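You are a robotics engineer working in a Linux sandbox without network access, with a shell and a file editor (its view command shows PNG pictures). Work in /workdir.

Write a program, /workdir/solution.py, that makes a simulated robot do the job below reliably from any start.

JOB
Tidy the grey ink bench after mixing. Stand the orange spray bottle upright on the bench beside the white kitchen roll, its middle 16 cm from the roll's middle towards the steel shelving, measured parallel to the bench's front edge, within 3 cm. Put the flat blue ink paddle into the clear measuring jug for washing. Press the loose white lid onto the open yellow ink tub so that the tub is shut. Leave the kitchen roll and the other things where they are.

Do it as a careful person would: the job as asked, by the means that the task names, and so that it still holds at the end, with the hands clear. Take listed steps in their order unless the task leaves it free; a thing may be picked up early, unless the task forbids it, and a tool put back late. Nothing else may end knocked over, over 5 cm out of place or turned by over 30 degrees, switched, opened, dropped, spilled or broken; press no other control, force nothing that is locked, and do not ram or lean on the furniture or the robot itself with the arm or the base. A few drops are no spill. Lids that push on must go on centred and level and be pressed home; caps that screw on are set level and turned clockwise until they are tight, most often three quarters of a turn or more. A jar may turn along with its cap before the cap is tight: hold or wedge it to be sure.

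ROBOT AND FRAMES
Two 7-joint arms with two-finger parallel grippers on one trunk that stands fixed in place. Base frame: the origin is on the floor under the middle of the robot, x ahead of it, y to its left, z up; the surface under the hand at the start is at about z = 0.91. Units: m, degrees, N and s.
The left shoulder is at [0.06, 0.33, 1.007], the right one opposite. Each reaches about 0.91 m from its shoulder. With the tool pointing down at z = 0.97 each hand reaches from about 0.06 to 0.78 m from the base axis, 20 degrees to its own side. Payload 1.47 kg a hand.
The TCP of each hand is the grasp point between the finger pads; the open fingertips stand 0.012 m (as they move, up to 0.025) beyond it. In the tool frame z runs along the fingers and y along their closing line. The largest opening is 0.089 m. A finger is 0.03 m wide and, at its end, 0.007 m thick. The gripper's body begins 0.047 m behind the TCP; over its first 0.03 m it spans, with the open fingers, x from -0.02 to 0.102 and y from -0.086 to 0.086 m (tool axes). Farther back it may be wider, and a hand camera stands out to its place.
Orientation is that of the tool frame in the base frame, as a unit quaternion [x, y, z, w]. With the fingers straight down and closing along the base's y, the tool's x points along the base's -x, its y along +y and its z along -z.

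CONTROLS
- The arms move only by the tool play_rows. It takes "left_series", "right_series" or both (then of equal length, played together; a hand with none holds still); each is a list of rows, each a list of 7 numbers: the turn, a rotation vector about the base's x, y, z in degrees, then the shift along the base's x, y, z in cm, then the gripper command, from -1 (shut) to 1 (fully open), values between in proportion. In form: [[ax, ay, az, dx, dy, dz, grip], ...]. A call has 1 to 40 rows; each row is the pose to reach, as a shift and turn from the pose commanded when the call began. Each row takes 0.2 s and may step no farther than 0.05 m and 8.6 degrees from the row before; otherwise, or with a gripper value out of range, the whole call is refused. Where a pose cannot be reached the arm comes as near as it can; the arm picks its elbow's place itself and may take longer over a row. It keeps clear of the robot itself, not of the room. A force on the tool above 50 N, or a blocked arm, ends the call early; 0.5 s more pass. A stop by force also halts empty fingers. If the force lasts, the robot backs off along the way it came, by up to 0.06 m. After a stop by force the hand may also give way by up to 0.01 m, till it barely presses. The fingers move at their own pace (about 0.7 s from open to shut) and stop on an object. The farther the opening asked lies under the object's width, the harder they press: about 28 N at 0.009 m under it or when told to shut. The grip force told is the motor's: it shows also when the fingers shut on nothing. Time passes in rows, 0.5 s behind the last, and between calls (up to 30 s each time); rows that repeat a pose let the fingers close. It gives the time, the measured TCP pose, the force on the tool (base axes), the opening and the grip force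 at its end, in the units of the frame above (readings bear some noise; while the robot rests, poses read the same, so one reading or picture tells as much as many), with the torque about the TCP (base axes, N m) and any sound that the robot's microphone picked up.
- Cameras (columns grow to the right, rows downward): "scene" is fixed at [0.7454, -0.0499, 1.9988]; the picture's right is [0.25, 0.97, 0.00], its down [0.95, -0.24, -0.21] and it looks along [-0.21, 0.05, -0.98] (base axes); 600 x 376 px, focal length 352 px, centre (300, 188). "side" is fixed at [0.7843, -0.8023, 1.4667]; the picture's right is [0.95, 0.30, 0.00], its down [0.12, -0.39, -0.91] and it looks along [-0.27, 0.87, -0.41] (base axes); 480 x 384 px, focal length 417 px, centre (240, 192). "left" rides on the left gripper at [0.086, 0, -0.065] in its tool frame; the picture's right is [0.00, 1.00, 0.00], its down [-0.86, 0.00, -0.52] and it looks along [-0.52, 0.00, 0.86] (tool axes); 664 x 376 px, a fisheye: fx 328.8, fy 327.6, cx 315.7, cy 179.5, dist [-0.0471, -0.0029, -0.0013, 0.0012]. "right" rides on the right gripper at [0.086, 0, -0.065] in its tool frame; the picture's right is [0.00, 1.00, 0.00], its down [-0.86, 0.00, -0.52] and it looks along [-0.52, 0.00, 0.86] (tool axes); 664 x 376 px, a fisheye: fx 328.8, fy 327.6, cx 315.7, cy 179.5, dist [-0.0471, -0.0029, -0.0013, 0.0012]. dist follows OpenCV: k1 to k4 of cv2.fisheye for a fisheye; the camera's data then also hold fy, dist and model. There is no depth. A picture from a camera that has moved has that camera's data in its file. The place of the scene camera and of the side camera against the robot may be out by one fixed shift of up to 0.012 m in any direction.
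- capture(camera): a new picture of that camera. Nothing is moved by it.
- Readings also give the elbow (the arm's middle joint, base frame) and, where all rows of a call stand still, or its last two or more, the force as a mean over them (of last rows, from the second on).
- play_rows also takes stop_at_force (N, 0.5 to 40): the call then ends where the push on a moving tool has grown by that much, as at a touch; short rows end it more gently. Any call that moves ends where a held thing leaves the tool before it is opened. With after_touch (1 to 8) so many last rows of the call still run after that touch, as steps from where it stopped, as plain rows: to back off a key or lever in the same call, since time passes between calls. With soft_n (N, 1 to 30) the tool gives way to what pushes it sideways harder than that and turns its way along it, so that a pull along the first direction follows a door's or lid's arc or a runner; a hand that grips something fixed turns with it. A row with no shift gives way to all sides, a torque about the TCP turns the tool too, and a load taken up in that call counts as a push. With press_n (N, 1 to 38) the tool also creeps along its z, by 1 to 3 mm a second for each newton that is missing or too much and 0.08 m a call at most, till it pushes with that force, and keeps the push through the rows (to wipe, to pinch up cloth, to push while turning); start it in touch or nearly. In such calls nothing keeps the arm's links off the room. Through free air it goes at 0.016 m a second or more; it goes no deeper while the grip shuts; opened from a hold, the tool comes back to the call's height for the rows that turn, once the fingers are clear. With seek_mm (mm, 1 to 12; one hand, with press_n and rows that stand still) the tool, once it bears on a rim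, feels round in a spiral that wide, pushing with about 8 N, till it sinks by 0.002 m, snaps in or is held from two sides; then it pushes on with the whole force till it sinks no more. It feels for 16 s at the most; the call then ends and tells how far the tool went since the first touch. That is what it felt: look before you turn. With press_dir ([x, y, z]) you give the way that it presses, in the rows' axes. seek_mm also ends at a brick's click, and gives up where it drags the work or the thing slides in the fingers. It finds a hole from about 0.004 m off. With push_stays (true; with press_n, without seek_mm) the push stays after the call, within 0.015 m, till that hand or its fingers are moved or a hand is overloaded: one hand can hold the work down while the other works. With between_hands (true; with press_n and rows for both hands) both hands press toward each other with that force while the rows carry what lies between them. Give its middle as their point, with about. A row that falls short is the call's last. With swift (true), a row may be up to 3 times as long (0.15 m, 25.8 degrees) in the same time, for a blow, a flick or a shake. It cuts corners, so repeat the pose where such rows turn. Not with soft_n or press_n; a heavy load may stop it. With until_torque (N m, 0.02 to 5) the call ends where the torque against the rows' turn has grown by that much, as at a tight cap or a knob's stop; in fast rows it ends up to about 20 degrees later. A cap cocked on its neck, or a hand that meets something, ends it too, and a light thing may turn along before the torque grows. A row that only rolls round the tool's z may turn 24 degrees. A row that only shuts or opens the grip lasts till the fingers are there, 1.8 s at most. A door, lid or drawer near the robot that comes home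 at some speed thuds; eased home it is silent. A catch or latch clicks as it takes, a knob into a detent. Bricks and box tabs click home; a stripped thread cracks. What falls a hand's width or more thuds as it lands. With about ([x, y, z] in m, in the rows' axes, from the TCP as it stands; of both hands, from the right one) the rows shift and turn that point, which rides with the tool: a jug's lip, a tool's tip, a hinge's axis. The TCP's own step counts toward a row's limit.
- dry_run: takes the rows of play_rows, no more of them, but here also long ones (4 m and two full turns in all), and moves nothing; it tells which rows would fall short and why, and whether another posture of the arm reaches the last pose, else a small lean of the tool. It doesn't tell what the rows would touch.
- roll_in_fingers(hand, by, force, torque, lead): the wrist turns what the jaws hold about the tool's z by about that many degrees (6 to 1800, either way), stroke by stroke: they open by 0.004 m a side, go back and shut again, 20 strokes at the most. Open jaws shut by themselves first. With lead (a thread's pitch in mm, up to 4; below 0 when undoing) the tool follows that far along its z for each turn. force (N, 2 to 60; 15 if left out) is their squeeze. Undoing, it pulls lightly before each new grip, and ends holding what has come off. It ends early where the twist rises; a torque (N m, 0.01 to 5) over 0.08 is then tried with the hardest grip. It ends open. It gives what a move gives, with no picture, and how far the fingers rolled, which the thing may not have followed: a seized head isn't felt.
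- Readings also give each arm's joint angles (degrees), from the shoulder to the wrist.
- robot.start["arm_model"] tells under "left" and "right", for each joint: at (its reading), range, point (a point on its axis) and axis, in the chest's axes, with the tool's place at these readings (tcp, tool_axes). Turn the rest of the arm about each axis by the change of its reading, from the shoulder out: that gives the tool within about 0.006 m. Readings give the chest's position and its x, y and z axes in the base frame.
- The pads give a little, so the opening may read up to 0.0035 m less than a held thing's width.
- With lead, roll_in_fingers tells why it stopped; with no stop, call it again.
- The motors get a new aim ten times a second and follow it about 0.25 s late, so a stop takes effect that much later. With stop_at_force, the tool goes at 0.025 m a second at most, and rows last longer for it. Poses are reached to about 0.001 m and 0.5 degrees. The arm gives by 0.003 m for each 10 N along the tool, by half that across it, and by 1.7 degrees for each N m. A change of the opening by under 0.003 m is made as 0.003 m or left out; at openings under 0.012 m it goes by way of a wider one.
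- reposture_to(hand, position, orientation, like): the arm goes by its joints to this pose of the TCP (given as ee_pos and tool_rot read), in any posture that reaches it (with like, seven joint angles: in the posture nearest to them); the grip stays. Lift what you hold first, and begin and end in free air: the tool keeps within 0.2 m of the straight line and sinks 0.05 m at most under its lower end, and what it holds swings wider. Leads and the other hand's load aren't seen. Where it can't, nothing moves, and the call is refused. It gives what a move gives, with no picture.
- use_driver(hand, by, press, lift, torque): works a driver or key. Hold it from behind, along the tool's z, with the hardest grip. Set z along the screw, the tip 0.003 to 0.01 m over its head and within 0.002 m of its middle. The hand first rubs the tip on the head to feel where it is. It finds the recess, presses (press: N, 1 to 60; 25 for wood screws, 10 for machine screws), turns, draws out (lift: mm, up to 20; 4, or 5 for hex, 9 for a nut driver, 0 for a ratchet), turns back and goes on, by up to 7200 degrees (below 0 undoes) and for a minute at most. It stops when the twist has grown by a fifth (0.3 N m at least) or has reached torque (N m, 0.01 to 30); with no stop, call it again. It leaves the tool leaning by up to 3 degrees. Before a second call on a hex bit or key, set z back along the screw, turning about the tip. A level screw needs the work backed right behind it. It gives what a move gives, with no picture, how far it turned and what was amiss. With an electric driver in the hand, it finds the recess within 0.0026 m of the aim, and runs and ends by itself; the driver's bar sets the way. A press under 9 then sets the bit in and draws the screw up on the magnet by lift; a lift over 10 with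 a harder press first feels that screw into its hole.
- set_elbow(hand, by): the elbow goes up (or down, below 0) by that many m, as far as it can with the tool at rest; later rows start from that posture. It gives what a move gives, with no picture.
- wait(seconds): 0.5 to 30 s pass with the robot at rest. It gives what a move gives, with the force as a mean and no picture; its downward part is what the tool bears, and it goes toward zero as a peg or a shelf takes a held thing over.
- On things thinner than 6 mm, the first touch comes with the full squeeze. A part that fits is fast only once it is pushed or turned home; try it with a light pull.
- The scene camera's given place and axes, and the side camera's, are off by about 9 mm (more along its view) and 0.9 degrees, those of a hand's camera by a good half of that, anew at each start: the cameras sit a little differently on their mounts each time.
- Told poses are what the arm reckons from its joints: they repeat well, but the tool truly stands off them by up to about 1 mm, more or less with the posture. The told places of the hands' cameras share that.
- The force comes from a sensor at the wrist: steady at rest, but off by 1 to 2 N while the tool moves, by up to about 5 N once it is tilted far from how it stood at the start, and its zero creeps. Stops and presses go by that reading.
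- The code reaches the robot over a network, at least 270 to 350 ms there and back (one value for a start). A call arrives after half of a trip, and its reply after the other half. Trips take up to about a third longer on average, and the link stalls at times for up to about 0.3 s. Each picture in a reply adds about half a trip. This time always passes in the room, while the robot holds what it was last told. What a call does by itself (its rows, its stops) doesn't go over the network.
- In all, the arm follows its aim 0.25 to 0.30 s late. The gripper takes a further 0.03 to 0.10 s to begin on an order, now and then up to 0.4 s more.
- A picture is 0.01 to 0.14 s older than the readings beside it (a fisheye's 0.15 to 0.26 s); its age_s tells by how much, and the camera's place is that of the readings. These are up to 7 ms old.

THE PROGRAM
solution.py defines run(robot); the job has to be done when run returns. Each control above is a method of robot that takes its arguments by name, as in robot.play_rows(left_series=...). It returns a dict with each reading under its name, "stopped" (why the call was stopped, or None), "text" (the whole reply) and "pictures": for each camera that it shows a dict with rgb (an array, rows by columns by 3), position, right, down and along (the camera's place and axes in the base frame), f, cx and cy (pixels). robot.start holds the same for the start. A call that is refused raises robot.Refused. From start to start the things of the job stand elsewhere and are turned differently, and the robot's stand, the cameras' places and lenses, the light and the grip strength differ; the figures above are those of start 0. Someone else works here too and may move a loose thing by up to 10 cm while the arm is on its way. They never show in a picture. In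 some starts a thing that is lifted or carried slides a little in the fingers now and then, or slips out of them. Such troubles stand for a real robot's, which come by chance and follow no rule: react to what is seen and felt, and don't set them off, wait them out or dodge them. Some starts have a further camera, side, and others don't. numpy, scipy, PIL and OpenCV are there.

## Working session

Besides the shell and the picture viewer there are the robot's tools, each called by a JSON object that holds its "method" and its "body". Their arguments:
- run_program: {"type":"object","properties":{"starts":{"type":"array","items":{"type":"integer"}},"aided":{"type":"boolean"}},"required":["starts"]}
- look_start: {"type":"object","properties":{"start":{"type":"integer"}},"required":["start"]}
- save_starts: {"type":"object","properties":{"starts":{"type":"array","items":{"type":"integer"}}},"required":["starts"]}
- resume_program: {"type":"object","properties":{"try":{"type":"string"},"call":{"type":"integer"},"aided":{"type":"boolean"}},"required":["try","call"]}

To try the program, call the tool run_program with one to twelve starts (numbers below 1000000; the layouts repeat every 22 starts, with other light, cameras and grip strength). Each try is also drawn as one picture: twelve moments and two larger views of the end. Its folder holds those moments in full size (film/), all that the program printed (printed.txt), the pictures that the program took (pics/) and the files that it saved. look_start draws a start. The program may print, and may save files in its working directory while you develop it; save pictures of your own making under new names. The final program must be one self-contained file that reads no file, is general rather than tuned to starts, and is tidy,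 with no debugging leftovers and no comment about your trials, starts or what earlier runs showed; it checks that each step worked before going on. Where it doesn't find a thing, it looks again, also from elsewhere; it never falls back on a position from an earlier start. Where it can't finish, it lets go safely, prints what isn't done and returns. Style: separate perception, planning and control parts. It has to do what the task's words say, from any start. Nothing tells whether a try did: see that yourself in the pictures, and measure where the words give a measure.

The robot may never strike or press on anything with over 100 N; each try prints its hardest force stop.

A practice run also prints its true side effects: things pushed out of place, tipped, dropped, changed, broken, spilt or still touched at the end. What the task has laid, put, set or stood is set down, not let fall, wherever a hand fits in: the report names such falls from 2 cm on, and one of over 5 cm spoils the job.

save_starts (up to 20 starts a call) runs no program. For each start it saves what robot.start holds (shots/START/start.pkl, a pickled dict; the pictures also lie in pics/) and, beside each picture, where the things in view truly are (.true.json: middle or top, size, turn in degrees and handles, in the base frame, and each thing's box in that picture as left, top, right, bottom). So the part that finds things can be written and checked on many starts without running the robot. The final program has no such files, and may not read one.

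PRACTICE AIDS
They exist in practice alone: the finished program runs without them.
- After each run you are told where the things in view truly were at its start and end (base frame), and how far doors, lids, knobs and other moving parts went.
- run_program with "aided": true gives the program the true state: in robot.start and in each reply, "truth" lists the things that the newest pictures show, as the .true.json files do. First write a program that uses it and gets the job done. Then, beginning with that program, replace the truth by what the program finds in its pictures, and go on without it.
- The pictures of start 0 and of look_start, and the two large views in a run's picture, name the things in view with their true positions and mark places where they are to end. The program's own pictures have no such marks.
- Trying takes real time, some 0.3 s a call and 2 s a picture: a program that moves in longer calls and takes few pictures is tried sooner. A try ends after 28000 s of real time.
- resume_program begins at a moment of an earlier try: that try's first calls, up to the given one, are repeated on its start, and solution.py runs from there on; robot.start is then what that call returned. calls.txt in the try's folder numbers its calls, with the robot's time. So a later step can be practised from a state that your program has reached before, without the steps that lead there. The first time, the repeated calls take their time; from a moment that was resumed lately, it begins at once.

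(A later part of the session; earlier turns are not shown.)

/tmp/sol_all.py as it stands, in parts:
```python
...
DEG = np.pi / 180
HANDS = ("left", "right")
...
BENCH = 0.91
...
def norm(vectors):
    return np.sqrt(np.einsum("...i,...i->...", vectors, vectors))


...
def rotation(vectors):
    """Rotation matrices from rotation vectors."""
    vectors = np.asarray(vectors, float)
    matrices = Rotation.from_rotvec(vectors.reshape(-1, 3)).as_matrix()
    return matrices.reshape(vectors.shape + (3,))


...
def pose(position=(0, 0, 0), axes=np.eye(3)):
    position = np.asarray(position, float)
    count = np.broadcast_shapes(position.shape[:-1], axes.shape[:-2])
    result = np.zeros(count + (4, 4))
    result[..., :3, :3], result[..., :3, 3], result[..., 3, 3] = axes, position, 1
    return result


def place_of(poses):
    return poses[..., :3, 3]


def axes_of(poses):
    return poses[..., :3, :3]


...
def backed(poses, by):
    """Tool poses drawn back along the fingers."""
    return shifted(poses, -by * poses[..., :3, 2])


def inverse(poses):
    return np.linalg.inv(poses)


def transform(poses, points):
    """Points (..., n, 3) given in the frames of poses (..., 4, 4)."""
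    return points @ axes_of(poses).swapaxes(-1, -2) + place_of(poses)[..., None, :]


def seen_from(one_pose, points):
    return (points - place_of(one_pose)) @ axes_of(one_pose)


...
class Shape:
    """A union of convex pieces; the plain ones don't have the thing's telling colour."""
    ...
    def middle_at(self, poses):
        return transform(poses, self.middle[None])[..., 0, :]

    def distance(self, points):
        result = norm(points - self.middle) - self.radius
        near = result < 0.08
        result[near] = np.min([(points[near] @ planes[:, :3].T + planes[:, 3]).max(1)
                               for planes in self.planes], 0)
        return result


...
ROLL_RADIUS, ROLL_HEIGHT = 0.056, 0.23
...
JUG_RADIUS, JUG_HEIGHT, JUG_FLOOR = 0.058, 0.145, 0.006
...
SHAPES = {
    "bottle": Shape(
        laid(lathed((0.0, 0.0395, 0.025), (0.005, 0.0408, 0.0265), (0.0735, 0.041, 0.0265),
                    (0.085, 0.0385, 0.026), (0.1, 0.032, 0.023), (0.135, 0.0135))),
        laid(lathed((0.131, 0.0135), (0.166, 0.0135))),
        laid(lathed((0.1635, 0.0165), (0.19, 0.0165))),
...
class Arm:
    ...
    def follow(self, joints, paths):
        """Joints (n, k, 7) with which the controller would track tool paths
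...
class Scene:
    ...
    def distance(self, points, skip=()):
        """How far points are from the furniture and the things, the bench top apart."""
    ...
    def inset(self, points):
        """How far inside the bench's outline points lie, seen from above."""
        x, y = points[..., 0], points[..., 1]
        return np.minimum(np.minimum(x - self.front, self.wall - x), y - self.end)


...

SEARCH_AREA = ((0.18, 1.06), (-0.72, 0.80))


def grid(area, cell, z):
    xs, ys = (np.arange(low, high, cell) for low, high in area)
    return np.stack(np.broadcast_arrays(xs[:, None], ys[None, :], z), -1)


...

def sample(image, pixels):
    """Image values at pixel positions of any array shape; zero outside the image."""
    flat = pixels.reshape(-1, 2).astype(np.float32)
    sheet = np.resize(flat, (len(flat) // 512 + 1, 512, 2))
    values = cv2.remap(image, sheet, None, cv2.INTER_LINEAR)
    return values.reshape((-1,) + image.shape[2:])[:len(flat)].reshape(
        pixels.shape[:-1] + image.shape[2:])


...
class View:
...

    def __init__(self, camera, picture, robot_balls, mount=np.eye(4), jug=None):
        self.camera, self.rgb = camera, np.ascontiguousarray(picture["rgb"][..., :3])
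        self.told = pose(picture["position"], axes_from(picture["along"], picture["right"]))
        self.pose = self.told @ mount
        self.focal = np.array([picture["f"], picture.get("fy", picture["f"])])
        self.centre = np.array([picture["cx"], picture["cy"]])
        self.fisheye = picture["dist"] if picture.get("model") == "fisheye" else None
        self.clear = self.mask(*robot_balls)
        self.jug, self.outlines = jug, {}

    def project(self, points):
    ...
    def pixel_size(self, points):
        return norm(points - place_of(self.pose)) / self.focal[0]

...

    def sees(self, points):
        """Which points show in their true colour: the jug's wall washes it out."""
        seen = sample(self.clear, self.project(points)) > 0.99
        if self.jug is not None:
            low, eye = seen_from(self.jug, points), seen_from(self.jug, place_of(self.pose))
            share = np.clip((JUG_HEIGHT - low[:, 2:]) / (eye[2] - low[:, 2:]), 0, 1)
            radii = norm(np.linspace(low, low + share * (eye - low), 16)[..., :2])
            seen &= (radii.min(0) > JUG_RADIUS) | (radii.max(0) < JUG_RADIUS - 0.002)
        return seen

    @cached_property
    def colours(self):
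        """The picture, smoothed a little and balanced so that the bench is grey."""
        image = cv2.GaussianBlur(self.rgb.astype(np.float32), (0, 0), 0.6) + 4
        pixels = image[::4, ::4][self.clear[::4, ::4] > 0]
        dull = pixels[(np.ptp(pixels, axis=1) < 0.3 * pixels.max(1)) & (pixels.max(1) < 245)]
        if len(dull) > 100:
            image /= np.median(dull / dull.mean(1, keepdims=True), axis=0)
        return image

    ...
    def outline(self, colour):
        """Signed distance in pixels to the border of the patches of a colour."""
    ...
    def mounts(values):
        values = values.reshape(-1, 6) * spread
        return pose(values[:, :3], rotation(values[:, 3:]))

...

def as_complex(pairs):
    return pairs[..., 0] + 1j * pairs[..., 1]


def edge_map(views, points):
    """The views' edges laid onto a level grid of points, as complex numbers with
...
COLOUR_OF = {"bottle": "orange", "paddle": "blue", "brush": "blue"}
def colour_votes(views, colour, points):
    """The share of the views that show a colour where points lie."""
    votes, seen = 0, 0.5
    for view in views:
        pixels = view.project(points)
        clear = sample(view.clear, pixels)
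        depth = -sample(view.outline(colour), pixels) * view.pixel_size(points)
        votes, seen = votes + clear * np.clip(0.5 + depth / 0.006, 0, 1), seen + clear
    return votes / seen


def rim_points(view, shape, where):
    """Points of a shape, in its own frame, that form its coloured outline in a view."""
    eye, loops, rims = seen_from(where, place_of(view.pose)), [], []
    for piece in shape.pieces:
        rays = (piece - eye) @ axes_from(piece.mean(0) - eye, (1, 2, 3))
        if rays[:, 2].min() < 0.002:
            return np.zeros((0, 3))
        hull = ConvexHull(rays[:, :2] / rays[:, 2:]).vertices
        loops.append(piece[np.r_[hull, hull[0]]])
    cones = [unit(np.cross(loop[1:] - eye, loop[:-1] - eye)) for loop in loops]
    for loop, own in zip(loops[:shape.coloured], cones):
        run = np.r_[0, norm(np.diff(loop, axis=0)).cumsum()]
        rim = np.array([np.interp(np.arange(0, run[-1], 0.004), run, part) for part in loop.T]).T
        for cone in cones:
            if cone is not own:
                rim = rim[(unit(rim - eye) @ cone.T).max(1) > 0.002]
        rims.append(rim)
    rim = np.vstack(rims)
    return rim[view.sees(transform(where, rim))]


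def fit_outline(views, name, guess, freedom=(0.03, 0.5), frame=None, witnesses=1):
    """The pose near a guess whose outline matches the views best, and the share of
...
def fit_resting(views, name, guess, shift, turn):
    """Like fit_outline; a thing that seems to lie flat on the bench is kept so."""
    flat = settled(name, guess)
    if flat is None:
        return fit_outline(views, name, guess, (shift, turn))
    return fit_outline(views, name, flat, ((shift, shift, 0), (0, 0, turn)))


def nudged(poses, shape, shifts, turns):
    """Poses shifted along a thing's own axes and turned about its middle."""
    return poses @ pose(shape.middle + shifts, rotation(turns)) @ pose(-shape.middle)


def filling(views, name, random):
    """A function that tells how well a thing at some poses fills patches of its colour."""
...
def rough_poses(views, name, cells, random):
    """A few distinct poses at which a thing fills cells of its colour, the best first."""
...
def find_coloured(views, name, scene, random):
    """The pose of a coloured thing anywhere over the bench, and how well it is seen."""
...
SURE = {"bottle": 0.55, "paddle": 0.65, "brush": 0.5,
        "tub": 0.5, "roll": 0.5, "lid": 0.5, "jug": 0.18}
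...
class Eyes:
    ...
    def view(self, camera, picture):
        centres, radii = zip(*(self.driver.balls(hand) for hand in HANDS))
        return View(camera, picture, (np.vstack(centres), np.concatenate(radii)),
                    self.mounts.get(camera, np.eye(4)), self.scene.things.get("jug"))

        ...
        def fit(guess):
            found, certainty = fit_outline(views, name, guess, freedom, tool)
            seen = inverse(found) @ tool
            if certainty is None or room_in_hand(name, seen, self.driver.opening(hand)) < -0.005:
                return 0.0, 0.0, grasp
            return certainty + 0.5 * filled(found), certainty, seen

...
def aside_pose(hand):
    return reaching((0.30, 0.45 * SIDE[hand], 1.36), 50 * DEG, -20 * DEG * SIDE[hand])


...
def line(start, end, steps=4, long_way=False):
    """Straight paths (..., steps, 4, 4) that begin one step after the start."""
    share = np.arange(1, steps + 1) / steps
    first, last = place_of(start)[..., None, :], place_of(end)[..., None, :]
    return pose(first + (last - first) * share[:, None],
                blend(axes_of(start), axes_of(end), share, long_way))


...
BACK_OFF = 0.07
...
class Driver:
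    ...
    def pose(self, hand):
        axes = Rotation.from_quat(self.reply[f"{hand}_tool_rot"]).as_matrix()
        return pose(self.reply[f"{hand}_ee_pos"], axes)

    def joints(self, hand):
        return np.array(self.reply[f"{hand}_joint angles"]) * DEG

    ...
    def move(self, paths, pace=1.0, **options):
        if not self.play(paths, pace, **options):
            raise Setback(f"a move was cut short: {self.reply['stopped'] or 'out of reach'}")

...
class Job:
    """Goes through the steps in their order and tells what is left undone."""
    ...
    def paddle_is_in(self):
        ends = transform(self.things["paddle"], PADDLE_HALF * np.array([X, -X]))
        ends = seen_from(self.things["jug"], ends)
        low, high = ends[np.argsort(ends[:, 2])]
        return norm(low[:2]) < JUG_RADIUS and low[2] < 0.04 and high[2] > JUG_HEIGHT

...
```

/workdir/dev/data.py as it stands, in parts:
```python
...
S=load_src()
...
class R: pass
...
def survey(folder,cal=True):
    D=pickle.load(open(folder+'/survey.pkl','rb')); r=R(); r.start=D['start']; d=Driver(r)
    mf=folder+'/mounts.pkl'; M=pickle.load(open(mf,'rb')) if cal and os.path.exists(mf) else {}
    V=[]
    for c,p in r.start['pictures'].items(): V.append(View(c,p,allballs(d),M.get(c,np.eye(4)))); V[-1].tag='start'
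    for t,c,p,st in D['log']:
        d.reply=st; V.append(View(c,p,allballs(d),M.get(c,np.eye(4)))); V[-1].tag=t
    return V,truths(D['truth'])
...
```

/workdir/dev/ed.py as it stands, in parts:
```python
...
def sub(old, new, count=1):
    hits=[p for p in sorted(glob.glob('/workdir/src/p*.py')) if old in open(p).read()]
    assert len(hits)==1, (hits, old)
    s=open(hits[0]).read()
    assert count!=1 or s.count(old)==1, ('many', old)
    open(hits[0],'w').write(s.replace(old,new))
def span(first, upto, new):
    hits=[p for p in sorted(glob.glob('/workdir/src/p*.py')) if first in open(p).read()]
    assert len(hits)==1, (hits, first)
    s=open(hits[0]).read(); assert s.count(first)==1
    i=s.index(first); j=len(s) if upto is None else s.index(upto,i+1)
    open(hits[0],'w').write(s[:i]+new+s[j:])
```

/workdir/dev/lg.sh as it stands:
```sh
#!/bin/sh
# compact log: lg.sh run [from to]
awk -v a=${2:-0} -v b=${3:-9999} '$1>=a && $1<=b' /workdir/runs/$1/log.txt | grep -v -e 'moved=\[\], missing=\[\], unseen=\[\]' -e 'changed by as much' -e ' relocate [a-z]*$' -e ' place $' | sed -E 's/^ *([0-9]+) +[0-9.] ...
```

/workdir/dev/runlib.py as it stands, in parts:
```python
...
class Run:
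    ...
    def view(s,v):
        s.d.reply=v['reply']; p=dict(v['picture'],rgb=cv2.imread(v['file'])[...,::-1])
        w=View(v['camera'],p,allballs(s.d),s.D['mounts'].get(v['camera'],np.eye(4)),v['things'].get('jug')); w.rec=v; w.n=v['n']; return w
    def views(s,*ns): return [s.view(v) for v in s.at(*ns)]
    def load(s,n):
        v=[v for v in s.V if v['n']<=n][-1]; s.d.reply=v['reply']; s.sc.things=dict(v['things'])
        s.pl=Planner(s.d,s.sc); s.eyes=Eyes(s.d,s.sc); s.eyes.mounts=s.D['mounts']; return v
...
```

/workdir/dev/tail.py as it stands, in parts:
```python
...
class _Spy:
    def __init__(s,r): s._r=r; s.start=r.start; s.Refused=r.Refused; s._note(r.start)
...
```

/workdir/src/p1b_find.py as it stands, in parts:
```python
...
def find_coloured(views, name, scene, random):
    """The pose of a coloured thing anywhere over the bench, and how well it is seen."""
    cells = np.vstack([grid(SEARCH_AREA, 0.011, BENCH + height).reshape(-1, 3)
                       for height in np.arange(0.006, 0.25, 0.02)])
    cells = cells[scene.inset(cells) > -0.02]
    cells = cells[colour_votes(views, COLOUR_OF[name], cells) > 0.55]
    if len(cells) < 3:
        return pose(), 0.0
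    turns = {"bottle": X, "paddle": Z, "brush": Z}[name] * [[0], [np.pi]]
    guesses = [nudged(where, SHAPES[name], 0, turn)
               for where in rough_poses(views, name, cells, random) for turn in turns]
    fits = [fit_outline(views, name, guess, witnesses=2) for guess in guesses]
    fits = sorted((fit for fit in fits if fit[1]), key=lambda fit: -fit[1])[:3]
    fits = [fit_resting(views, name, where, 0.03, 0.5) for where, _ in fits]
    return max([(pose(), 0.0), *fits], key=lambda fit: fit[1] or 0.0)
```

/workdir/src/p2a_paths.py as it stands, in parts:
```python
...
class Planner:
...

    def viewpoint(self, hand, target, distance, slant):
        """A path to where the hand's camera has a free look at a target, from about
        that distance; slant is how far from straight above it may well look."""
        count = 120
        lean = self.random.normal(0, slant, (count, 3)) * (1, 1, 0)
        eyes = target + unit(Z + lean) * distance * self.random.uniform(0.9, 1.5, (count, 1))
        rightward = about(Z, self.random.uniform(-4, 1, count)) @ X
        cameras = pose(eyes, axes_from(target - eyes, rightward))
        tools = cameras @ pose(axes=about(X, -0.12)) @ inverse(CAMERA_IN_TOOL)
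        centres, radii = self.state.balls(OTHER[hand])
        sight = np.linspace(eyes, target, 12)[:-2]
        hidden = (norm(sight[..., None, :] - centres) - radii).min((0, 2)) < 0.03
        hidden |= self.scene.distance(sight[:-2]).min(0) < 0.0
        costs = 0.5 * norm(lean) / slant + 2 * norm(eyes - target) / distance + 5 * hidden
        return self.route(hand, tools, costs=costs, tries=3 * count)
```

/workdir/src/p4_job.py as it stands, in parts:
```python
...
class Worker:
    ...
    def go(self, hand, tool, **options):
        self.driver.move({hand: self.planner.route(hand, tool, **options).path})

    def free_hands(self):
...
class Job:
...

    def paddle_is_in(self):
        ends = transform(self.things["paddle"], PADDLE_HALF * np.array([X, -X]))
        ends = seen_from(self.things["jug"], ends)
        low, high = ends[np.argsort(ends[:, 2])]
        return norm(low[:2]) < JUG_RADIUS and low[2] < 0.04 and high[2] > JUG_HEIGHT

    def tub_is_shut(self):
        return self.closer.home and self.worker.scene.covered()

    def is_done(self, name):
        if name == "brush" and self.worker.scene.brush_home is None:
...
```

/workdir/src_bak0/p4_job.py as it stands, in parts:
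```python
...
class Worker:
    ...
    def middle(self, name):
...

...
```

```bash
cd /workdir/dev; cat > fset.py <<'E'
# collects sets of views (one look with all cameras, hands away) for testing the search
from runlib import *
out=[]
for f in sorted(glob.glob('/workdir/runs/03[1-6]_*')+glob.glob('/workdir/runs/044_*')+glob.glob('/workdir/runs/029_*')):
    name=os.path.basename(f)
    try: r=Run(name)
    except Exception as e: print(name,'skip',repr(e)[:60]); continue
    cams=[v['camera'] for v in r.V if v['n']==0]; k=len(cams); seen={'bottle':[],'paddle':[]}
    for i in range(len(r.V)-k+1):
        g=r.V[i:i+k]
        if g[0]['n']==0 or [v['camera'] for v in g]!=cams or g[-1]['n']-g[0]['n']!=k-1: continue
        for t in seen:
            if t not in g[-1]['truth']: continue
            c,yaw,tilt,n=g[-1]['truth'][t]
            if n<g[0]['n']: continue
            rep=g[-1]['reply']
            if min(norm(np.array(rep[h+'_ee_pos'])-c) for h in HANDS)<0.3: continue
            if any(norm(c-o)<0.015 for o in seen[t]): continue
            seen[t].append(c); out.append((name,[v['n'] for v in g],t,c,tilt))
pickle.dump(out,open('fset.pkl','wb')); print(len(out), sum(o[2]=='bottle' for o in out))
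E
python fset.py
cat > ftest.py <<'E'
from runlib import *
import multiprocessing as mp
cv2.setNumThreads(1)
D=pickle.load(open('fset.pkl','rb')); which=sys.argv[1]; seeds=int(sys.argv[2])
D=[d for d in D if d[2]==which]
if len(sys.argv)>3: D=D[::int(sys.argv[3])]
def one(d):
    name,ns,t,c,tilt=d; r=Run(name); r.load(ns[-1]); vs=r.views(*ns); res=[]
    for s in range(seeds):
        t0=time.process_time(); W,cert=find_coloured(vs,t,r.sc,np.random.default_rng(s)); e=norm(SHAPES[t].middle_at(W)-c)
        res.append((cert or 0,e,time.process_time()-t0))
    return res
if __name__=='__main__':
    with mp.Pool(2) as p: RES=p.map(one,D,1)
    ok=miss=false=0
    for d,res in zip(D,RES):
        k=[(c>SURE[which])*(1 if e<0.015 else 2) for c,e,_ in res]; ok+=k.count(1); miss+=k.count(0); false+=k.count(2)
        if any(x!=1 for x in k): print(d[0],d[1][-1],d[3].round(2),'tilt',round(d[4]),[(round(float(c),2),round(float(e),3)) for c,e,_ in res])
    print(which,'ok',ok,'miss',miss,'false',false,'time',np.mean([x[2] for r in RES for x in r]))
E
export OMP_NUM_THREADS=1 OPENBLAS_NUM_THREADS=1; time python ftest.py bottle 2
```

```text
032_start50 skip AssertionError()
314 158
029_start21 72 [0.38 0.49 0.93] tilt 95 [(0.63, 0.061), (0.82, 0.003)]
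033_start66 59 [0.47 0.3  0.93] tilt 95 [(0.93, 0.001), (0.46, 0.052)]
033_start76 62 [0.53 0.18 0.93] tilt 95 [(0.88, 0.002), (0.51, 0.017)]
034_start61 67 [0.62 0.36 0.93] tilt 95 [(0.73, 0.002), (0.43, 0.055)]
035_start79 133 [0.72 0.3  0.93] tilt 95 [(0.85, 0.002), (0.49, 0.06)]
036_start84 67 [0.5  0.41 0.93] tilt 95 [(0.88, 0.001), (0.52, 0.026)]
036_start89 119 [0.68 0.29 1.02] tilt 0 [(0.57, 0.131), (0.89, 0.005)]
036_start91 145 [0.31 0.64 0.02] tilt 95 [(0.0, 0.668), (0.0, 0.668)]
044_start101 98 [0.85 0.43 0.93] tilt 95 [(0.67, 0.004), (0.43, 0.064)]
044_start101 293 [0.82 0.33 0.93] tilt 95 [(0.74, 0.003), (0.45, 0.049)]
044_start101 331 [0.77 0.3  0.93] tilt 95 [(0.81, 0.004), (0.55, 0.06)]
044_start101 394 [0.88 0.34 0.93] tilt 95 [(0.52, 0.044), (0.41, 0.046)]
044_start103 67 [0.49 0.43 0.93] tilt 95 [(0.85, 0.004), (0.45, 0.047)]
044_start106 67 [0.48 0.45 0.93] tilt 95 [(0.83, 0.002), (0.58, 0.021)]
bottle ok 300 miss 13 false 3 time 1.2462514569177212
real	3m27.802s
user	6m45.375s
sys	0m3.084s
```

```bash
cd /workdir/dev; cat > t22.py <<'E'
from runlib import *
D=pickle.load(open('fset.pkl','rb'))
for key in [('029_start21',72),('033_start66',59),('034_start61',67),('036_start89',119),('044_start101',394),('044_start103',67),('044_start106',67)]:
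    name,ns,t,c,tilt=[d for d in D if (d[0],d[1][-1])==key and d[2]=='bottle'][0]
    r=Run(name); r.load(ns[-1]); vs=r.views(*ns)
    fs=[find_coloured(vs,t,r.sc,np.random.default_rng(s)) for s in range(3)]; W=max(fs,key=lambda f:f[1])[0]
    cells = np.vstack([grid(SEARCH_AREA, 0.011, BENCH + height).reshape(-1, 3) for height in np.arange(0.006, 0.25, 0.02)])
    cells = cells[r.sc.inset(cells) > -0.02]; cells = cells[colour_votes(vs, 'orange', cells) > 0.55]
    rnd=np.random.default_rng(1); m=filling(vs,t,rnd); rp=rough_poses(vs,t,cells,rnd)
    print(key,len(vs),'cells',len(cells),'inside',(SHAPES[t].distance(seen_from(W,cells))<0.005).mean().round(2),'true',m(W).round(2),'rough',m(np.array(rp)).round(2),[(round(float(norm(SHAPES[t].middle_at(p)-SHAPES[t].middle_at(W))),3),round(float(p[:3,0]@W[:3,0]),2),round(float(p[:3,2]@W[:3,2]),2)) for p in rp])
E
python t22.py
```

```text
('029_start21', 72) 4 cells 321 inside 0.45 true 0.5 rough [0.44 0.51 0.53 0.58 0.56] [(0.016, 1.0, -1.0), (0.021, 0.9, -0.95), (0.03, 0.59, -0.51), (0.046, 0.86, -0.88), (0.039, 0.99, -0.96)]
('033_start66', 59) 4 cells 203 inside 0.71 true 0.41 rough [0.45 0.45 0.38 0.51 0.51] [(0.034, 0.97, -0.82), (0.027, 1.0, -0.99), (0.02, 0.93, -0.92), (0.023, -0.11, -0.08), (0.024, -0.33, 0.25)]
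('034_start61', 67) 4 cells 165 inside 0.79 true 0.39 rough [0.44 0.38 0.47 0.33 0.51] [(0.012, 0.99, -0.9), (0.028, 0.96, -0.95), (0.06, -0.9, -0.85), (0.02, 0.93, -0.9), (0.014, 0.9, -0.89)]
('036_start89', 119) 4 cells 432 inside 0.35 true 0.34 rough [0.42 0.49 0.43 0.44 0.45] [(0.064, 0.41, 0.23), (0.081, -0.03, -0.37), (0.079, -0.84, 0.23), (0.063, -0.96, 0.05), (0.014, 1.0, -1.0)]
('044_start101', 394) 4 cells 180 inside 0.68 true 0.26 rough [0.42 0.4  0.36 0.33 0.25] [(0.053, 0.06, -0.24), (0.041, -0.09, -0.03), (0.023, 0.75, -0.28), (0.017, 0.67, -0.46), (0.02, 0.96, -0.63)]
('044_start103', 67) 4 cells 170 inside 0.81 true 0.44 rough [0.52 0.45 0.51 0.44 0.45] [(0.012, 1.0, -0.99), (0.036, 0.99, -1.0), (0.066, -0.92, -0.92), (0.033, 0.95, -0.95), (0.03, 0.97, -0.98)]
('044_start106', 67) 4 cells 265 inside 0.55 true 0.42 rough [0.41 0.43 0.53 0.59 0.55] [(0.022, 0.95, -0.64), (0.015, 0.98, -0.96), (0.035, 1.0, -1.0), (0.05, 0.12, 0.14), (0.03, 0.83, -0.82)]
```

```bash
cd /workdir; cp -r src src_bak7; cat dev/ed.py; cd dev; cat > /tmp/e1.py <<'E'
import sys; sys.path.insert(0,'/workdir/dev')
from ed import *
sub('''SEARCH_AREA = ((0.18, 1.06), (-0.72, 0.80))
''','''SEARCH_AREA = ((0.18, 1.06), (-0.72, 0.80))
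SCREENS = {"roll": (ROLL_RADIUS, ROLL_HEIGHT), "jug": (JUG_RADIUS, JUG_HEIGHT)}
''')
sub('''    def __init__(self, camera, picture, robot_balls, mount=np.eye(4), jug=None):''','''    def __init__(self, camera, picture, robot_balls, mount, things):''')
sub('''        self.jug, self.outlines = jug, {}
''','''        self.screens = [(place_of(things[name]), *size) for name, size in SCREENS.items()
                        if name in things]
        self.outlines = {}
''')
span('''    def sees(self, points):''','''    @cached_property
    def colours''','''    def sees(self, points, pixels):
        """Which points show in their true colour. The roll hides what is behind it, and
        the jug's wall washes it out."""
        seen = sample(self.clear, pixels) > 0.99
        sight = place_of(self.pose) - points
        for foot, radius, height in self.screens:
            low = points - foot
            run = as_complex(sight) * np.clip((height - low[..., 2]) / sight[..., 2], 1e-6, 1)
            low = as_complex(low)
            nearest = np.abs(low + run * np.clip(-(low / run).real, 0, 1))
            seen &= (nearest > radius) | (np.maximum(abs(low), abs(low + run)) < radius - 0.002)
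        return seen

''')
sub('''def as_complex(pairs):
    return pairs[..., 0] + 1j * pairs[..., 1]


''','')
sub('''def sample(image, pixels):''','''def as_complex(pairs):
    return pairs[..., 0] + 1j * pairs[..., 1]


def sample(image, pixels):''')
sub('''        clear = sample(view.clear, pixels)
        depth = -sample''','''        clear = view.sees(points, pixels)
        depth = -sample''')
sub('''    rim = np.vstack(rims)
    return rim[view.sees(transform(where, rim))]''','''    rim = np.vstack(rims)
    points = transform(where, rim)
    return rim[view.sees(points, view.project(points))]''')
sub('''self.mounts.get(camera, np.eye(4)), self.scene.things.get("jug"))''','''self.mounts.get(camera, np.eye(4)), self.scene.things)''')
E
python /tmp/e1.py; sed -i "s/v\['things'\].get('jug'))/v['things'])/" runlib.py; sed -i "s/M.get(c,np.eye(4))))/M.get(c,np.eye(4)),{}))/g" data.py; grep -n "View(" ../src/*.py tail.py
export OMP_NUM_THREADS=1 OPENBLAS_NUM_THREADS=1; time python ftest.py bottle 2
```

```text
import glob
def sub(old, new, count=1):
    hits=[p for p in sorted(glob.glob('/workdir/src/p*.py')) if old in open(p).read()]
    assert len(hits)==1, (hits, old)
    s=open(hits[0]).read()
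    assert count!=1 or s.count(old)==1, ('many', old)
    open(hits[0],'w').write(s.replace(old,new))
def span(first, upto, new):
    hits=[p for p in sorted(glob.glob('/workdir/src/p*.py')) if first in open(p).read()]
    assert len(hits)==1, (hits, first)
    s=open(hits[0]).read(); assert s.count(first)==1
    i=s.index(first); j=len(s) if upto is None else s.index(upto,i+1)
    open(hits[0],'w').write(s[:i]+new+s[j:])
../src/p1c_eyes.py:40:        return View(camera, picture, (np.vstack(centres), np.concatenate(radii)),
029_start21 72 [0.38 0.49 0.93] tilt 95 [(0.61, 0.059), (0.64, 0.058)]
031_start53 130 [0.68 0.25 1.02] tilt 0 [(0.87, 0.003), (0.73, 0.016)]
033_start66 59 [0.47 0.3  0.93] tilt 95 [(0.93, 0.001), (0.47, 0.045)]
033_start72 59 [0.43 0.4  0.93] tilt 95 [(0.91, 0.003), (0.47, 0.044)]
033_start72 171 [0.6  0.31 1.02] tilt 0 [(0.86, 0.002), (0.58, 0.13)]
034_start56 114 [0.62 0.33 1.02] tilt 0 [(0.53, 0.126), (0.84, 0.002)]
035_start67 144 [0.51 0.43 0.93] tilt 95 [(0.92, 0.003), (0.51, 0.085)]
035_start78 67 [0.5  0.38 0.93] tilt 95 [(0.85, 0.002), (0.44, 0.054)]
035_start79 133 [0.72 0.3  0.93] tilt 95 [(0.85, 0.002), (0.49, 0.061)]
036_start89 119 [0.68 0.29 1.02] tilt 0 [(0.75, 0.018), (0.89, 0.005)]
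036_start90 117 [0.6  0.36 1.02] tilt 0 [(0.45, 0.106), (0.47, 0.116)]
036_start91 145 [0.31 0.64 0.02] tilt 95 [(0.0, 0.668), (0.0, 0.668)]
044_start101 98 [0.85 0.43 0.93] tilt 95 [(0.89, 0.004), (0.55, 0.05)]
044_start101 293 [0.82 0.33 0.93] tilt 95 [(0.93, 0.003), (0.66, 0.028)]
044_start101 331 [0.77 0.3  0.93] tilt 95 [(0.94, 0.004), (0.5, 0.056)]
044_start103 67 [0.49 0.43 0.93] tilt 95 [(0.85, 0.004), (0.45, 0.047)]
044_start104 116 [0.7  0.37 1.02] tilt 0 [(0.83, 0.003), (0.43, 0.109)]
044_start106 67 [0.48 0.45 0.93] tilt 95 [(0.73, 0.007), (0.55, 0.035)]
044_start97 114 [0.67 0.25 1.02] tilt 0 [(0.62, 0.122), (0.8, 0.003)]
bottle ok 294 miss 14 false 8 time 1.0793336885949363
real	2m58.495s
user	5m50.757s
sys	0m2.150s
```

```bash
cd /workdir/dev; cat > ftest2.py <<'E'
from runlib import *
import multiprocessing as mp
cv2.setNumThreads(1)
D=pickle.load(open('fset.pkl','rb'))
HARD=[('029_start21',72),('031_start53',130),('033_start66',59),('033_start72',59),('033_start72',171),('034_start56',114),('035_start67',144),('035_start78',67),('035_start79',133),('036_start89',119),('036_start90',117),('044_start101',98),('044_start101',293),('044_start101',331),('044_start101',394),('044_start103',67),('044_start104',116),('044_start106',67),('044_start97',114),('033_start76',62),('034_start61',67),('036_start84',67)]
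D=[d for d in D if d[2]=='bottle' and (d[0],d[1][-1]) in HARD]
if len(sys.argv)>2: exec(open(sys.argv[2]).read(),vars(S))
seeds=int(sys.argv[1])
def one(d):
    name,ns,t,c,tilt=d; r=Run(name); r.load(ns[-1]); vs=r.views(*ns); res=[]
    for s in range(seeds):
        t0=time.process_time(); W,cert=S.find_coloured(vs,t,r.sc,np.random.default_rng(100+s)); e=norm(SHAPES[t].middle_at(W)-c)
        res.append((cert or 0,e,time.process_time()-t0))
    return res
if __name__=='__main__':
    with mp.Pool(2) as p: RES=p.map(one,D,1)
    A=np.array(RES); k=(A[...,0]>SURE['bottle'])*np.where(A[...,1]<0.01,1,2)
    print(sys.argv[2:],'ok',(k==1).sum(),'miss',(k==0).sum(),'false',(k==2).sum(),'time',A[...,2].mean().round(2),'per set',(k==1).sum(1))
E
cat > /tmp/vA.py <<'E'
def filling(views, name, random):
    shape, colour = SHAPES[name], COLOUR_OF[name]
    points = random.uniform(shape.corners.min(0) - 0.02, shape.corners.max(0) + 0.02, (6000, 3))
    depth = Shape(*shape.pieces[:shape.coloured]).distance(points)
    near = (np.abs(depth - 0.014) < 0.006) & (np.abs(points[:, 2] - shape.middle[2]) < 0.008)
    lab = (np.abs(points[:,0]-0.047)<0.03)&(np.abs(points[:,1])<0.03)
    inside, beside = points[(depth < 0)&~lab][:40], points[near][:40]
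    return lambda poses: (colour_votes(views, colour, transform(poses, inside)).mean(-1)
                          - 0.7 * colour_votes(views, colour, transform(poses, beside)).mean(-1))
E
cat > /tmp/vB.py <<'E'
def filling(views, name, random):
    shape, colour = SHAPES[name], COLOUR_OF[name]
    points = random.uniform(shape.corners.min(0) - 0.02, shape.corners.max(0) + 0.02, (12000, 3))
    depth = Shape(*shape.pieces[:shape.coloured]).distance(points)
    near = (np.abs(depth - 0.014) < 0.006) & (np.abs(points[:, 2] - shape.middle[2]) < 0.008)
    inside, beside = points[depth < 0], points[near]
    def spread(p):
        p=p[np.argsort(p[:,0])]; 
        return p[np.searchsorted(p[:,0],np.linspace(p[0,0],p[-1,0],42)[1:-1])]
    inside, beside = spread(inside), spread(beside)
    return lambda poses: (colour_votes(views, colour, transform(poses, inside)).mean(-1)
                          - 0.7 * colour_votes(views, colour, transform(poses, beside)).mean(-1))
E
export OMP_NUM_THREADS=1 OPENBLAS_NUM_THREADS=1; python ftest2.py 5; python ftest2.py 5 /tmp/vA.py; python ftest2.py 5 /tmp/vB.py
```

```text
[] ok 93 miss 8 false 9 time 1.18 per set [4 5 5 4 5 4 5 5 5 5 5 5 3 3 4 3 5 3 5 2 4 4]
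['/tmp/vA.py'] ok 100 miss 4 false 6 time 1.18 per set [5 4 5 5 5 5 5 5 5 5 5 5 2 2 5 5 5 5 5 2 5 5]
['/tmp/vB.py'] ok 88 miss 11 false 11 time 1.49 per set [5 3 5 5 2 5 5 5 5 5 5 5 1 3 3 5 5 2 5 0 5 4]
```

```bash
cd /workdir/dev; cat > /tmp/e2.py <<'E'
import sys; sys.path.insert(0,'/workdir/dev')
from ed import *
span('''    if len(cells) < 3:
        return pose(), 0.0''',None,'''    turns, best = {"bottle": X, "paddle": Z, "brush": Z}[name] * [[0], [np.pi]], (pose(), 0.0)
    for _ in range(4):
        if len(cells) < 3 or best[1] > 0.8:
            break
        guesses = [nudged(where, SHAPES[name], 0, turn)
                   for where in rough_poses(views, name, cells, random) for turn in turns]
        fits = [fit_outline(views, name, guess, witnesses=2) for guess in guesses]
        fits = sorted((fit for fit in fits if fit[1]), key=lambda fit: -fit[1])[:3]
        fits = [fit_resting(views, name, where, 0.03, 0.5) for where, _ in fits]
        best = max([best, *fits], key=lambda fit: fit[1] or 0.0)
    return best
''')
E
python /tmp/e2.py; export OMP_NUM_THREADS=1 OPENBLAS_NUM_THREADS=1; python ftest2.py 5; python ftest2.py 5 /tmp/vA.py
```

```text
[] ok 107 miss 1 false 2 time 1.79 per set [5 5 5 5 5 5 5 5 5 5 5 5 5 4 5 5 5 5 5 3 5 5]
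['/tmp/vA.py'] ok 108 miss 0 false 2 time 1.46 per set [5 5 5 5 5 5 5 5 5 5 5 5 5 5 5 5 5 5 5 3 5 5]
```

```bash
cd /workdir/dev; export OMP_NUM_THREADS=1 OPENBLAS_NUM_THREADS=1; python ftest.py bottle 1; python ftest.py paddle 1
```

```text
036_start91 145 [0.31 0.64 0.02] tilt 95 [(0.0, 0.668)]
bottle ok 157 miss 1 false 0 time 2.0227706094050633
029_start46 25 [0.34 0.28 0.92] tilt 0 [(0.94, 0.049)]
031_start52 183 [0.78 0.   1.02] tilt 123 [(0.9, 0.042)]
034_start62 185 [ 0.85 -0.11  1.02] tilt 56 [(0.95, 0.018)]
034_start70 311 [ 0.76 -0.02  1.02] tilt 56 [(0.87, 0.047)]
035_start82 159 [ 0.82 -0.15  1.02] tilt 122 [(0.95, 0.052)]
036_start84 223 [ 0.8  -0.11  1.02] tilt 122 [(0.88, 0.027)]
036_start85 212 [0.81 0.   1.02] tilt 122 [(0.0, 1.3)]
044_start96 315 [ 0.78 -0.01  1.02] tilt 122 [(0.82, 0.078)]
paddle ok 148 miss 1 false 7 time 1.0735859911346153
```

```bash
cd /workdir; sed -n '/^class Scene/,$p' src/p0_geometry.py; cat src/p2c_lid.py | head -60
```

```text
class Scene:
    """What is known of the bench and of the things on it."""

    def __init__(self):
        self.things, self.carried = {}, None
        self.front = self.wall = self.end = None
        self.brush_home = None    # where the brush stood before anything was dropped

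    def resting(self):
        return [name for name in self.things if name != self.carried]

    def distance(self, points, skip=()):
        """How far points are from the furniture and the things, the bench top apart."""
        x, y, z = np.moveaxis(points, -1, 0)
        if self.front is None:
            return np.minimum(combine(0.2 - x, z - BENCH - ROLL_HEIGHT - 0.03), 0.82 - x)
        shelving = combine(self.front + 0.15 - x, y - self.end)
        sundries = combine(self.front - x, y - self.end - 0.27, z - BENCH - 0.095)
        result = np.minimum(self.wall - x, np.minimum(shelving, sundries))
        for name, where in self.things.items():
            if name not in skip:
                result = np.minimum(result, SHAPES[name].distance(seen_from(where, points)))
        return result

    def note_drop(self, name):
        """A thing has fallen: it may lie anywhere, and may have struck the brush."""
        del self.things[name]
        if self.brush_home is None:
            self.brush_home = self.things.get("brush")

    def covered(self):
        """Whether the lid lies on the tub."""
        return {"tub", "lid"} <= set(self.resting()) and raised(self.things["lid"])

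    def infer_tub(self):
        """A lid that lies up at the rim hides the tub, and tells where that is."""
        if "lid" in self.resting() and raised(self.things["lid"]):
            self.things["tub"] = at_height(self.things["lid"], 0.0)

    def inset(self, points):
        """How far inside the bench's outline points lie, seen from above."""
        x, y = points[..., 0], points[..., 1]
        return np.minimum(np.minimum(x - self.front, self.wall - x), y - self.end)


# ----- The lid is wider than a gripper opens, so both hands clamp it between them -----

CLAMP_OPENING = 0.045     # half open, the two fingers of a hand cradle the lid's edge
CLAMP_RADIUS = 0.0748     # from the lid's middle to a TCP when its fingers touch
WIDE = 0.086              # the same where the hands come and go
CLAMP_HEIGHT = fingertip_reach(CLAMP_OPENING) + 0.0012
CARRY_HEIGHT = TUB_HEIGHT + 0.018
LOOK_HEIGHT = TUB_HEIGHT + 0.09    # from here the hands' cameras see the rim past the lid
HOOK_TILT = 7 * DEG
SLIDE_COST = 5.0


def clamp_pose(hand, lids, radius=CLAMP_RADIUS):
    """A hand's pose at the edge of lids whose x axes point to the left hand."""
    outward = SIDE[hand] * X
    return lids @ pose(radius * outward + CLAMP_HEIGHT * Z, axes_from(-Z, outward))


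def hooked(tubs, way, beyond, depth, tilt):
    """Lids tilted down to the left hand (way 1) or to the right one (way -1), with their
    low edge that far beyond and below the rim of tubs."""
    edge = way * TUB_RADIUS * X
    low = edge + way * beyond * X + (TUB_HEIGHT - depth) * Z
    return tubs @ pose(low, about(Y, way * tilt)) @ pose(-edge)


def finger_poses(places):
    """Tool poses that point straight down with shut fingertips on a place, variously turned."""
    return pose(places + fingertip_reach(0) * Z,
                about(Z, np.arange(0, 360, 30) * DEG) @ axes_from(-Z, X))


class Clamp(NamedTuple):
    """Where the lid is taken up and where the tub stands, both turned as the hands are."""
    lid: np.ndarray
    tub: np.ndarray


class Lidding:
    """Plans how the lid gets onto the tub, if need be after being slid to a freer place."""

    def __init__(self, planner):
        self.planner, self.scene = planner, planner.scene

    def legs(self, hand, lids, tubs=None):
        """One hand's way down to the lid and up, and then across to the tub and away."""
        beside, aloft = clamp_pose(hand, lids, WIDE), at_height(lids, CARRY_HEIGHT)
        below = ("tub",) if raised(lids) else ()
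        stages = [(line(shifted(beside, 0.09 * Z), beside, 3), below),
                  (clamp_pose(hand, line(lids, aloft, 3)), below)]
        if tubs is not None:
            across = line(aloft, at_height(tubs, CARRY_HEIGHT), 6)
            tilted = np.stack([hooked(tubs, way, 0, 0, HOOK_TILT) for way in (1, 0, -1)], -3)
            away = line(at_height(tubs, LID_SEAT), at_height(tubs, LOOK_HEIGHT))
            stages += [(clamp_pose(hand, np.concatenate([across, tilted], -3)), ("tub",)),
                       (clamp_pose(hand, away, WIDE), ("tub",))]
        return [Leg(paths, CLAMP_OPENING, ("lid", *skip), low=True, alone=True)
                for paths, skip in stages]
```

```bash
cd /workdir/dev; export OMP_NUM_THREADS=1 OPENBLAS_NUM_THREADS=1; cat > /tmp/e3.py <<'E'
import sys; sys.path.insert(0,'/workdir/dev')
from ed import *
span('''    def paddle_is_in(self):''','''    def tub_is_shut''','''    def paddle_is_in(self):
        """Whether the paddle stands steeply and passes through the inside of the jug."""
        paddle = inverse(self.things["jug"]) @ self.things["paddle"]
        middle, length = place_of(paddle), paddle[:3, 0]
        if abs(length[2]) < 0.6:
            return False
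        halfway_up = middle + length * (JUG_HEIGHT / 2 - middle[2]) / length[2]
        return norm(halfway_up[:2]) < 0.8 * JUG_RADIUS

''')
E
python /tmp/e3.py; cat > t23.py <<'E'
from runlib import *
import multiprocessing as mp
cv2.setNumThreads(1)
D=[d for d in pickle.load(open('fset.pkl','rb')) if d[2]=='paddle' and d[3][2]>0.98]
old=len(sys.argv)>1
if old:
    exec('''
def colour_votes(views, colour, points):
    votes, seen = 0, 0.5
    for view in views:
        pixels = view.project(points)
        clear = sample(view.clear, pixels)
        depth = -sample(view.outline(colour), pixels) * view.pixel_size(points)
        votes, seen = votes + clear * np.clip(0.5 + depth / 0.006, 0, 1), seen + clear
    return votes / seen
''',vars(S))
def one(d):
    name,ns,t,c,tilt=d; r=Run(name); r.load(ns[-1]); vs=r.views(*ns)
    W,cert=S.find_coloured(vs,t,r.sc,np.random.default_rng(1)); e=norm(SHAPES[t].middle_at(W)-c)
    j=R(); j.things=dict(r.sc.things,paddle=W)
    return cert or 0,e,Job.paddle_is_in(j)
with mp.Pool(2) as p: A=np.array(p.map(one,D,1))
print(len(A),'sure',(A[:,0]>0.65).sum(),'close',((A[:,0]>0.65)&(A[:,1]<0.015)).sum(),'in',((A[:,0]>0.65)&(A[:,2]>0)).sum())
for d,a in zip(D,A):
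    if a[0]<0.65 or not a[2]: print(d[:2],a)
E
python t23.py; python t23.py old
```

```text
68 sure 67 close 64 in 67
('036_start85', [209, 210, 211, 212]) [0.5136 0.2838 0.    ]
68 sure 59 close 57 in 58
('031_start52', [180, 181, 182, 183]) [0.4348 0.2314 0.    ]
('031_start55', [129, 130, 131, 132]) [0.4644 0.2942 0.    ]
('033_start74', [206, 207, 208, 209]) [0.4241 0.2574 0.    ]
('034_start70', [308, 309, 310, 311]) [0.906  0.1628 0.    ]
('036_start85', [209, 210, 211, 212]) [0.  1.3 0. ]
('036_start89', [161, 162, 163, 164]) [0.4973 0.2765 0.    ]
('036_start92', [109, 110, 111, 112]) [0.4818 0.2453 0.    ]
('044_start102', [314, 315, 316, 317]) [0.5057 0.2698 0.    ]
('044_start104', [282, 283, 284, 285]) [0.5818 0.2642 0.    ]
('044_start96', [312, 313, 314, 315]) [0.5612 0.2402 0.    ]
```

```bash
cd /workdir/dev; export OMP_NUM_THREADS=1 OPENBLAS_NUM_THREADS=1; sh lg.sh 044_start101 133 152 | cut -c1-220; grep -n "joints off\|move\b" ../runs/044_start101/log.txt | sed -n 1,3p; sed -n 56,140p tail.py | cut -c1-260
```

```text
133 pick bottle
133  plan left c19.1 (.142 -.006 -.015) tilt20.0 cam+1 
139  m bottle True 0.75 (.830 .320 .942) yaw82 el-5 err[-1.8,-0.5,-0.8] 
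141  m bottle True 0.86 (.831 .319 .942) yaw83 el-5 err[-1.8,-1.6,-0.8] 
143  m bottle True 0.78 (.832 .318 .942) yaw83 el-5 err[-1.8,-2.6,-0.8] 
144  grip left .0336 
148  relocate SETBACK there is no free way for the left hand
148 pick bottle
148  pick SETBACK there is no free way for the left hand
151  review Review(moved=[],missing=[bottle],unseen=[]) {bot: 0.54} 
37: 90  228.6   place SETBACK a move was cut short: stopped in row 5 (left hand): the held thing left the tool; the commanded pose is now the measured one
75:176  460.8     joints off by 16 left [-1, -52, -22, 105, 13, 84, -38] [15, -57, -24, 105, 1, 83, -27]
128:285  672.0   place SETBACK a move was cut short: stopped in row 13 (left hand): the held thing left the tool; the commanded pose is now the measured one
_cert=[]
for _f in('fit_rings','fit_outline'):
    def _mk(f):
        def g(*a,**k):
            r=f(*a,**k); _cert.append(None if r[1] is None else round(float(r[1]),2)); return r
        return g
    globals()[_f]=_mk(globals()[_f])
_chk=Eyes.check; _C={}
def _c(self,views,name,known):
    r=_chk(self,views,name,known); _C[name[:3]]=None if r[1] is None else round(float(r[1]),2); return r
Eyes.check=_c
def _rev(s,r,v,n):
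    o='%s %s'%(r,dict(_C)); _C.clear(); return o.replace("'",'')
_wrap(Eyes,'find',lambda s,r,v,names:' '.join('%s %s'%(n,_err(n,s.scene.things[n]) if n in s.scene.things else 'MISSING') for n in names))
_wrap(Eyes,'review',_rev)
_wrap(Eyes,'measure',lambda s,r,v,n:'%s %s %s %s %s'%(n,r,_cert[-1],_pd(s.scene.things[n]),_err(n,s.scene.things[n])))
_wrap(Eyes,'grasp_seen',lambda s,r,v,h,n,g:'%s %s was %s cert %s %s w%.4f'%(n,_gd(r),_gd(g),_cert[-1],_err(n,s.driver.pose(h)@inverse(r)),s.driver.opening(h))+' true tilt %s'%(_T.get(n,[0]*3)[2],))
_wrap(Transfers,'plan',lambda s,r,n:'%s c%.1f %s'%(r.hand,r.cost,_gd(r.grasp)))
_wrap(Lidding,'clamp',lambda s,r:_pd(r.lid)+' '+_pd(r.tub))
_wrap(Driver,'grip',lambda s,r,h,o:'%s %.4f'%(h,s.opening(h)) if o==0 else None)
_wrap(Driver,'touch',lambda s,r,h,e,*a:'%s dz %.1f F%s %s'%(r,(s.pose(h)-e)[2,3]*1e3,s.force(h),_q(s,h)))
_wrap(Driver,'press',lambda s,r,h,*a:'%s %s F%s'%(r,place_of(s.pose(h)),s.force(h)))
_wrap(Driver,'carry',lambda s,r,*a:None if _S.get('seat') else '%s r%.4f sq%.1f dz%.1f Fz %.1f %.1f'%(_pd(s.clamped()[0]),s.clamped()[1],s.squeeze(),(s.pose('left')-s.pose('right'))[2,3]*1e3,s.force('left')[2],s.force('right')[2]))
_wrap(Worker,'relocate',before=lambda s,n:n)
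_wrap(Worker,'tour',before=lambda s:'')
_wrap(Carrier,'pick',before=lambda s,n:n)
_wrap(Carrier,'place',before=lambda s,*a:'LOOSE' if s.is_loose() else '')
_wrap(Carrier,'lower',before=lambda s,g:_pd(g))
for _m in('slide','press','bring','deliver'): _wrap(Closer,_m,before=lambda s,*a:'')
_seat=Closer.hook
def _s2(self,tub,way):
    _S['seat']=1; n=_S['n']
    try: r=_seat(self,tub,way)
    finally: _S['seat']=0
    _log('hook',r,way,'calls',_S['n']-n,'borne %.1f'%(self.driver.borne()-self.hanging),_pd(self.things['lid'])); return r
Closer.hook=_s2
_mv=Driver.move
def _m2(self,paths,*a,**k):
    pred={h:self.arms[h].follow(self.joints(h),p.reshape(1,-1,4,4))[0][0,-1] for h,p in paths.items() if p.ndim==3 and len(p)>10}
    try: _mv(self,paths,*a,**k)
    finally:
        for h,q in pred.items():
            dq=np.abs(q-self.joints(h)).max()/DEG
            if dq>8: _log('   joints off by %.0f'%dq,h,_q(self,h),np.round(q/DEG).astype(int).tolist())
Driver.move=_m2
def _att(action,*a):
    try: action(*a)
    except Setback as e: print('Setback: %s.'%e)
    except Exception: print('BUG',traceback.format_exc()); _log('BUG',traceback.format_exc())
Job.attempt=staticmethod(_att)
def run(robot):
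    job=Job(_Spy(robot)); _S['d']=job.worker.driver
    try: job.run()
    except Exception: traceback.print_exc(); _log(traceback.format_exc())
    finally:
        sc=job.worker.scene
        pickle.dump(dict(views=_V,mounts=job.worker.eyes.mounts,room=(sc.front,sc.wall,sc.end),start={k:v for k,v in robot.start.items() if k!='pictures'}),open('dev.pkl','wb'))
        _log('END',{n:_pd(p) for n,p in sc.things.items() if n in('bottle','paddle','lid','roll')},'cpu %.0f'%time.process_time())
```

```bash
cd /workdir/dev; export OMP_NUM_THREADS=1 OPENBLAS_NUM_THREADS=1; cat > /tmp/e4.py <<'E'
import sys; sys.path.insert(0,'/workdir/dev')
from ed import *
sub('''    def viewpoint(self, hand, target, distance, slant):''','''    def way_out(self, hand, count=400):
        """A short path to a higher and easier stance, for an arm that is hemmed in."""
        tool = self.state.pose(hand)
        places = self.random.normal(place_of(tool) + 0.15 * Z - 0.1 * X, 0.06, (count, 3))
        turns = rotation(self.random.normal(0, 0.3, (count, 3)))
        return self.route(hand, pose(places, turns @ axes_of(tool)), tries=count, homing=1.0)

    def viewpoint(self, hand, target, distance, slant):''')
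sub('''        self.driver.move({hand: self.planner.route(hand, tool, **options).path})
''','''        try:
            route = self.planner.route(hand, tool, **options)
        except Setback:
            self.driver.move({hand: self.planner.way_out(hand).path})
            route = self.planner.route(hand, tool, **options)
        self.driver.move({hand: route.path})
''')
E
python /tmp/e4.py; cat > t24.py <<'E'
from runlib import *
r=Run('044_start101'); v2=r.load(150); B=r.sc.things['bottle'].copy(); v=r.load(143); A=r.sc.things['bottle']
h='left'; t0=r.d.pose(h); t1=B@inverse(A)@t0; t2=backed(t1,BACK_OFF)
q=r.d.arms[h].follow(r.d.joints(h),np.concatenate([line(t0,t1,6),line(t1,t2,4)])[None])[0][0,-1]
print(place_of(t2),np.round(q/DEG)); r.sc.things['bottle']=B
def setst(t,q):
    r.d.reply=dict(r.d.reply); r.d.reply['left_ee_pos']=place_of(t); r.d.reply['left_tool_rot']=Rotation.from_matrix(axes_of(t)).as_quat(); r.d.reply['left_joint angles']=q/DEG; r.d.reply['left_gripper_width']=0.042
for i in range(8):
    setst(t2,q)
    try: a=r.pl.route(h,aside_pose(h),homing=1.0).cost
    except Setback: a=None
    try:
        w=r.pl.way_out(h); setst(w.path[-1],w.joints); b=(w.cost,np.round(w.joints/DEG),r.pl.route(h,aside_pose(h),homing=1.0).cost)
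    except Setback: b=None
    print(a,b)
E
python t24.py
```

```text
[0.7589 0.4413 1.0111] [ 38.  52. -75.  79.  60.  60.  36.]
3.092785711041326 (np.float64(3.955277863151941), array([  68.,   37., -106.,   92.,   41.,   79.,   32.]), np.float64(6.251678036539391))
None None
None (np.float64(3.750327456180648), array([ 62.,  34., -98.,  84.,  44.,  85.,  70.]), np.float64(6.038898590012507))
None (np.float64(4.078535320416857), array([ 67.,  36., -86.,  93.,  66.,  53.,  40.]), np.float64(6.3568111196354895))
None (np.float64(4.365582760099034), array([  76.,   23., -103.,  107.,   67.,   50.,   26.]), np.float64(1.518959946921864))
10.47017973620335 None
3.425237178794495 (np.float64(4.34542566682937), array([ 29.,  38., -74.,  66.,  56.,  76.,  11.]), np.float64(1.7309556143635807))
None (np.float64(4.319474204561972), array([  76.,   39., -105.,   85.,   41.,   66.,   31.]), np.float64(1.4126571908412149))
```

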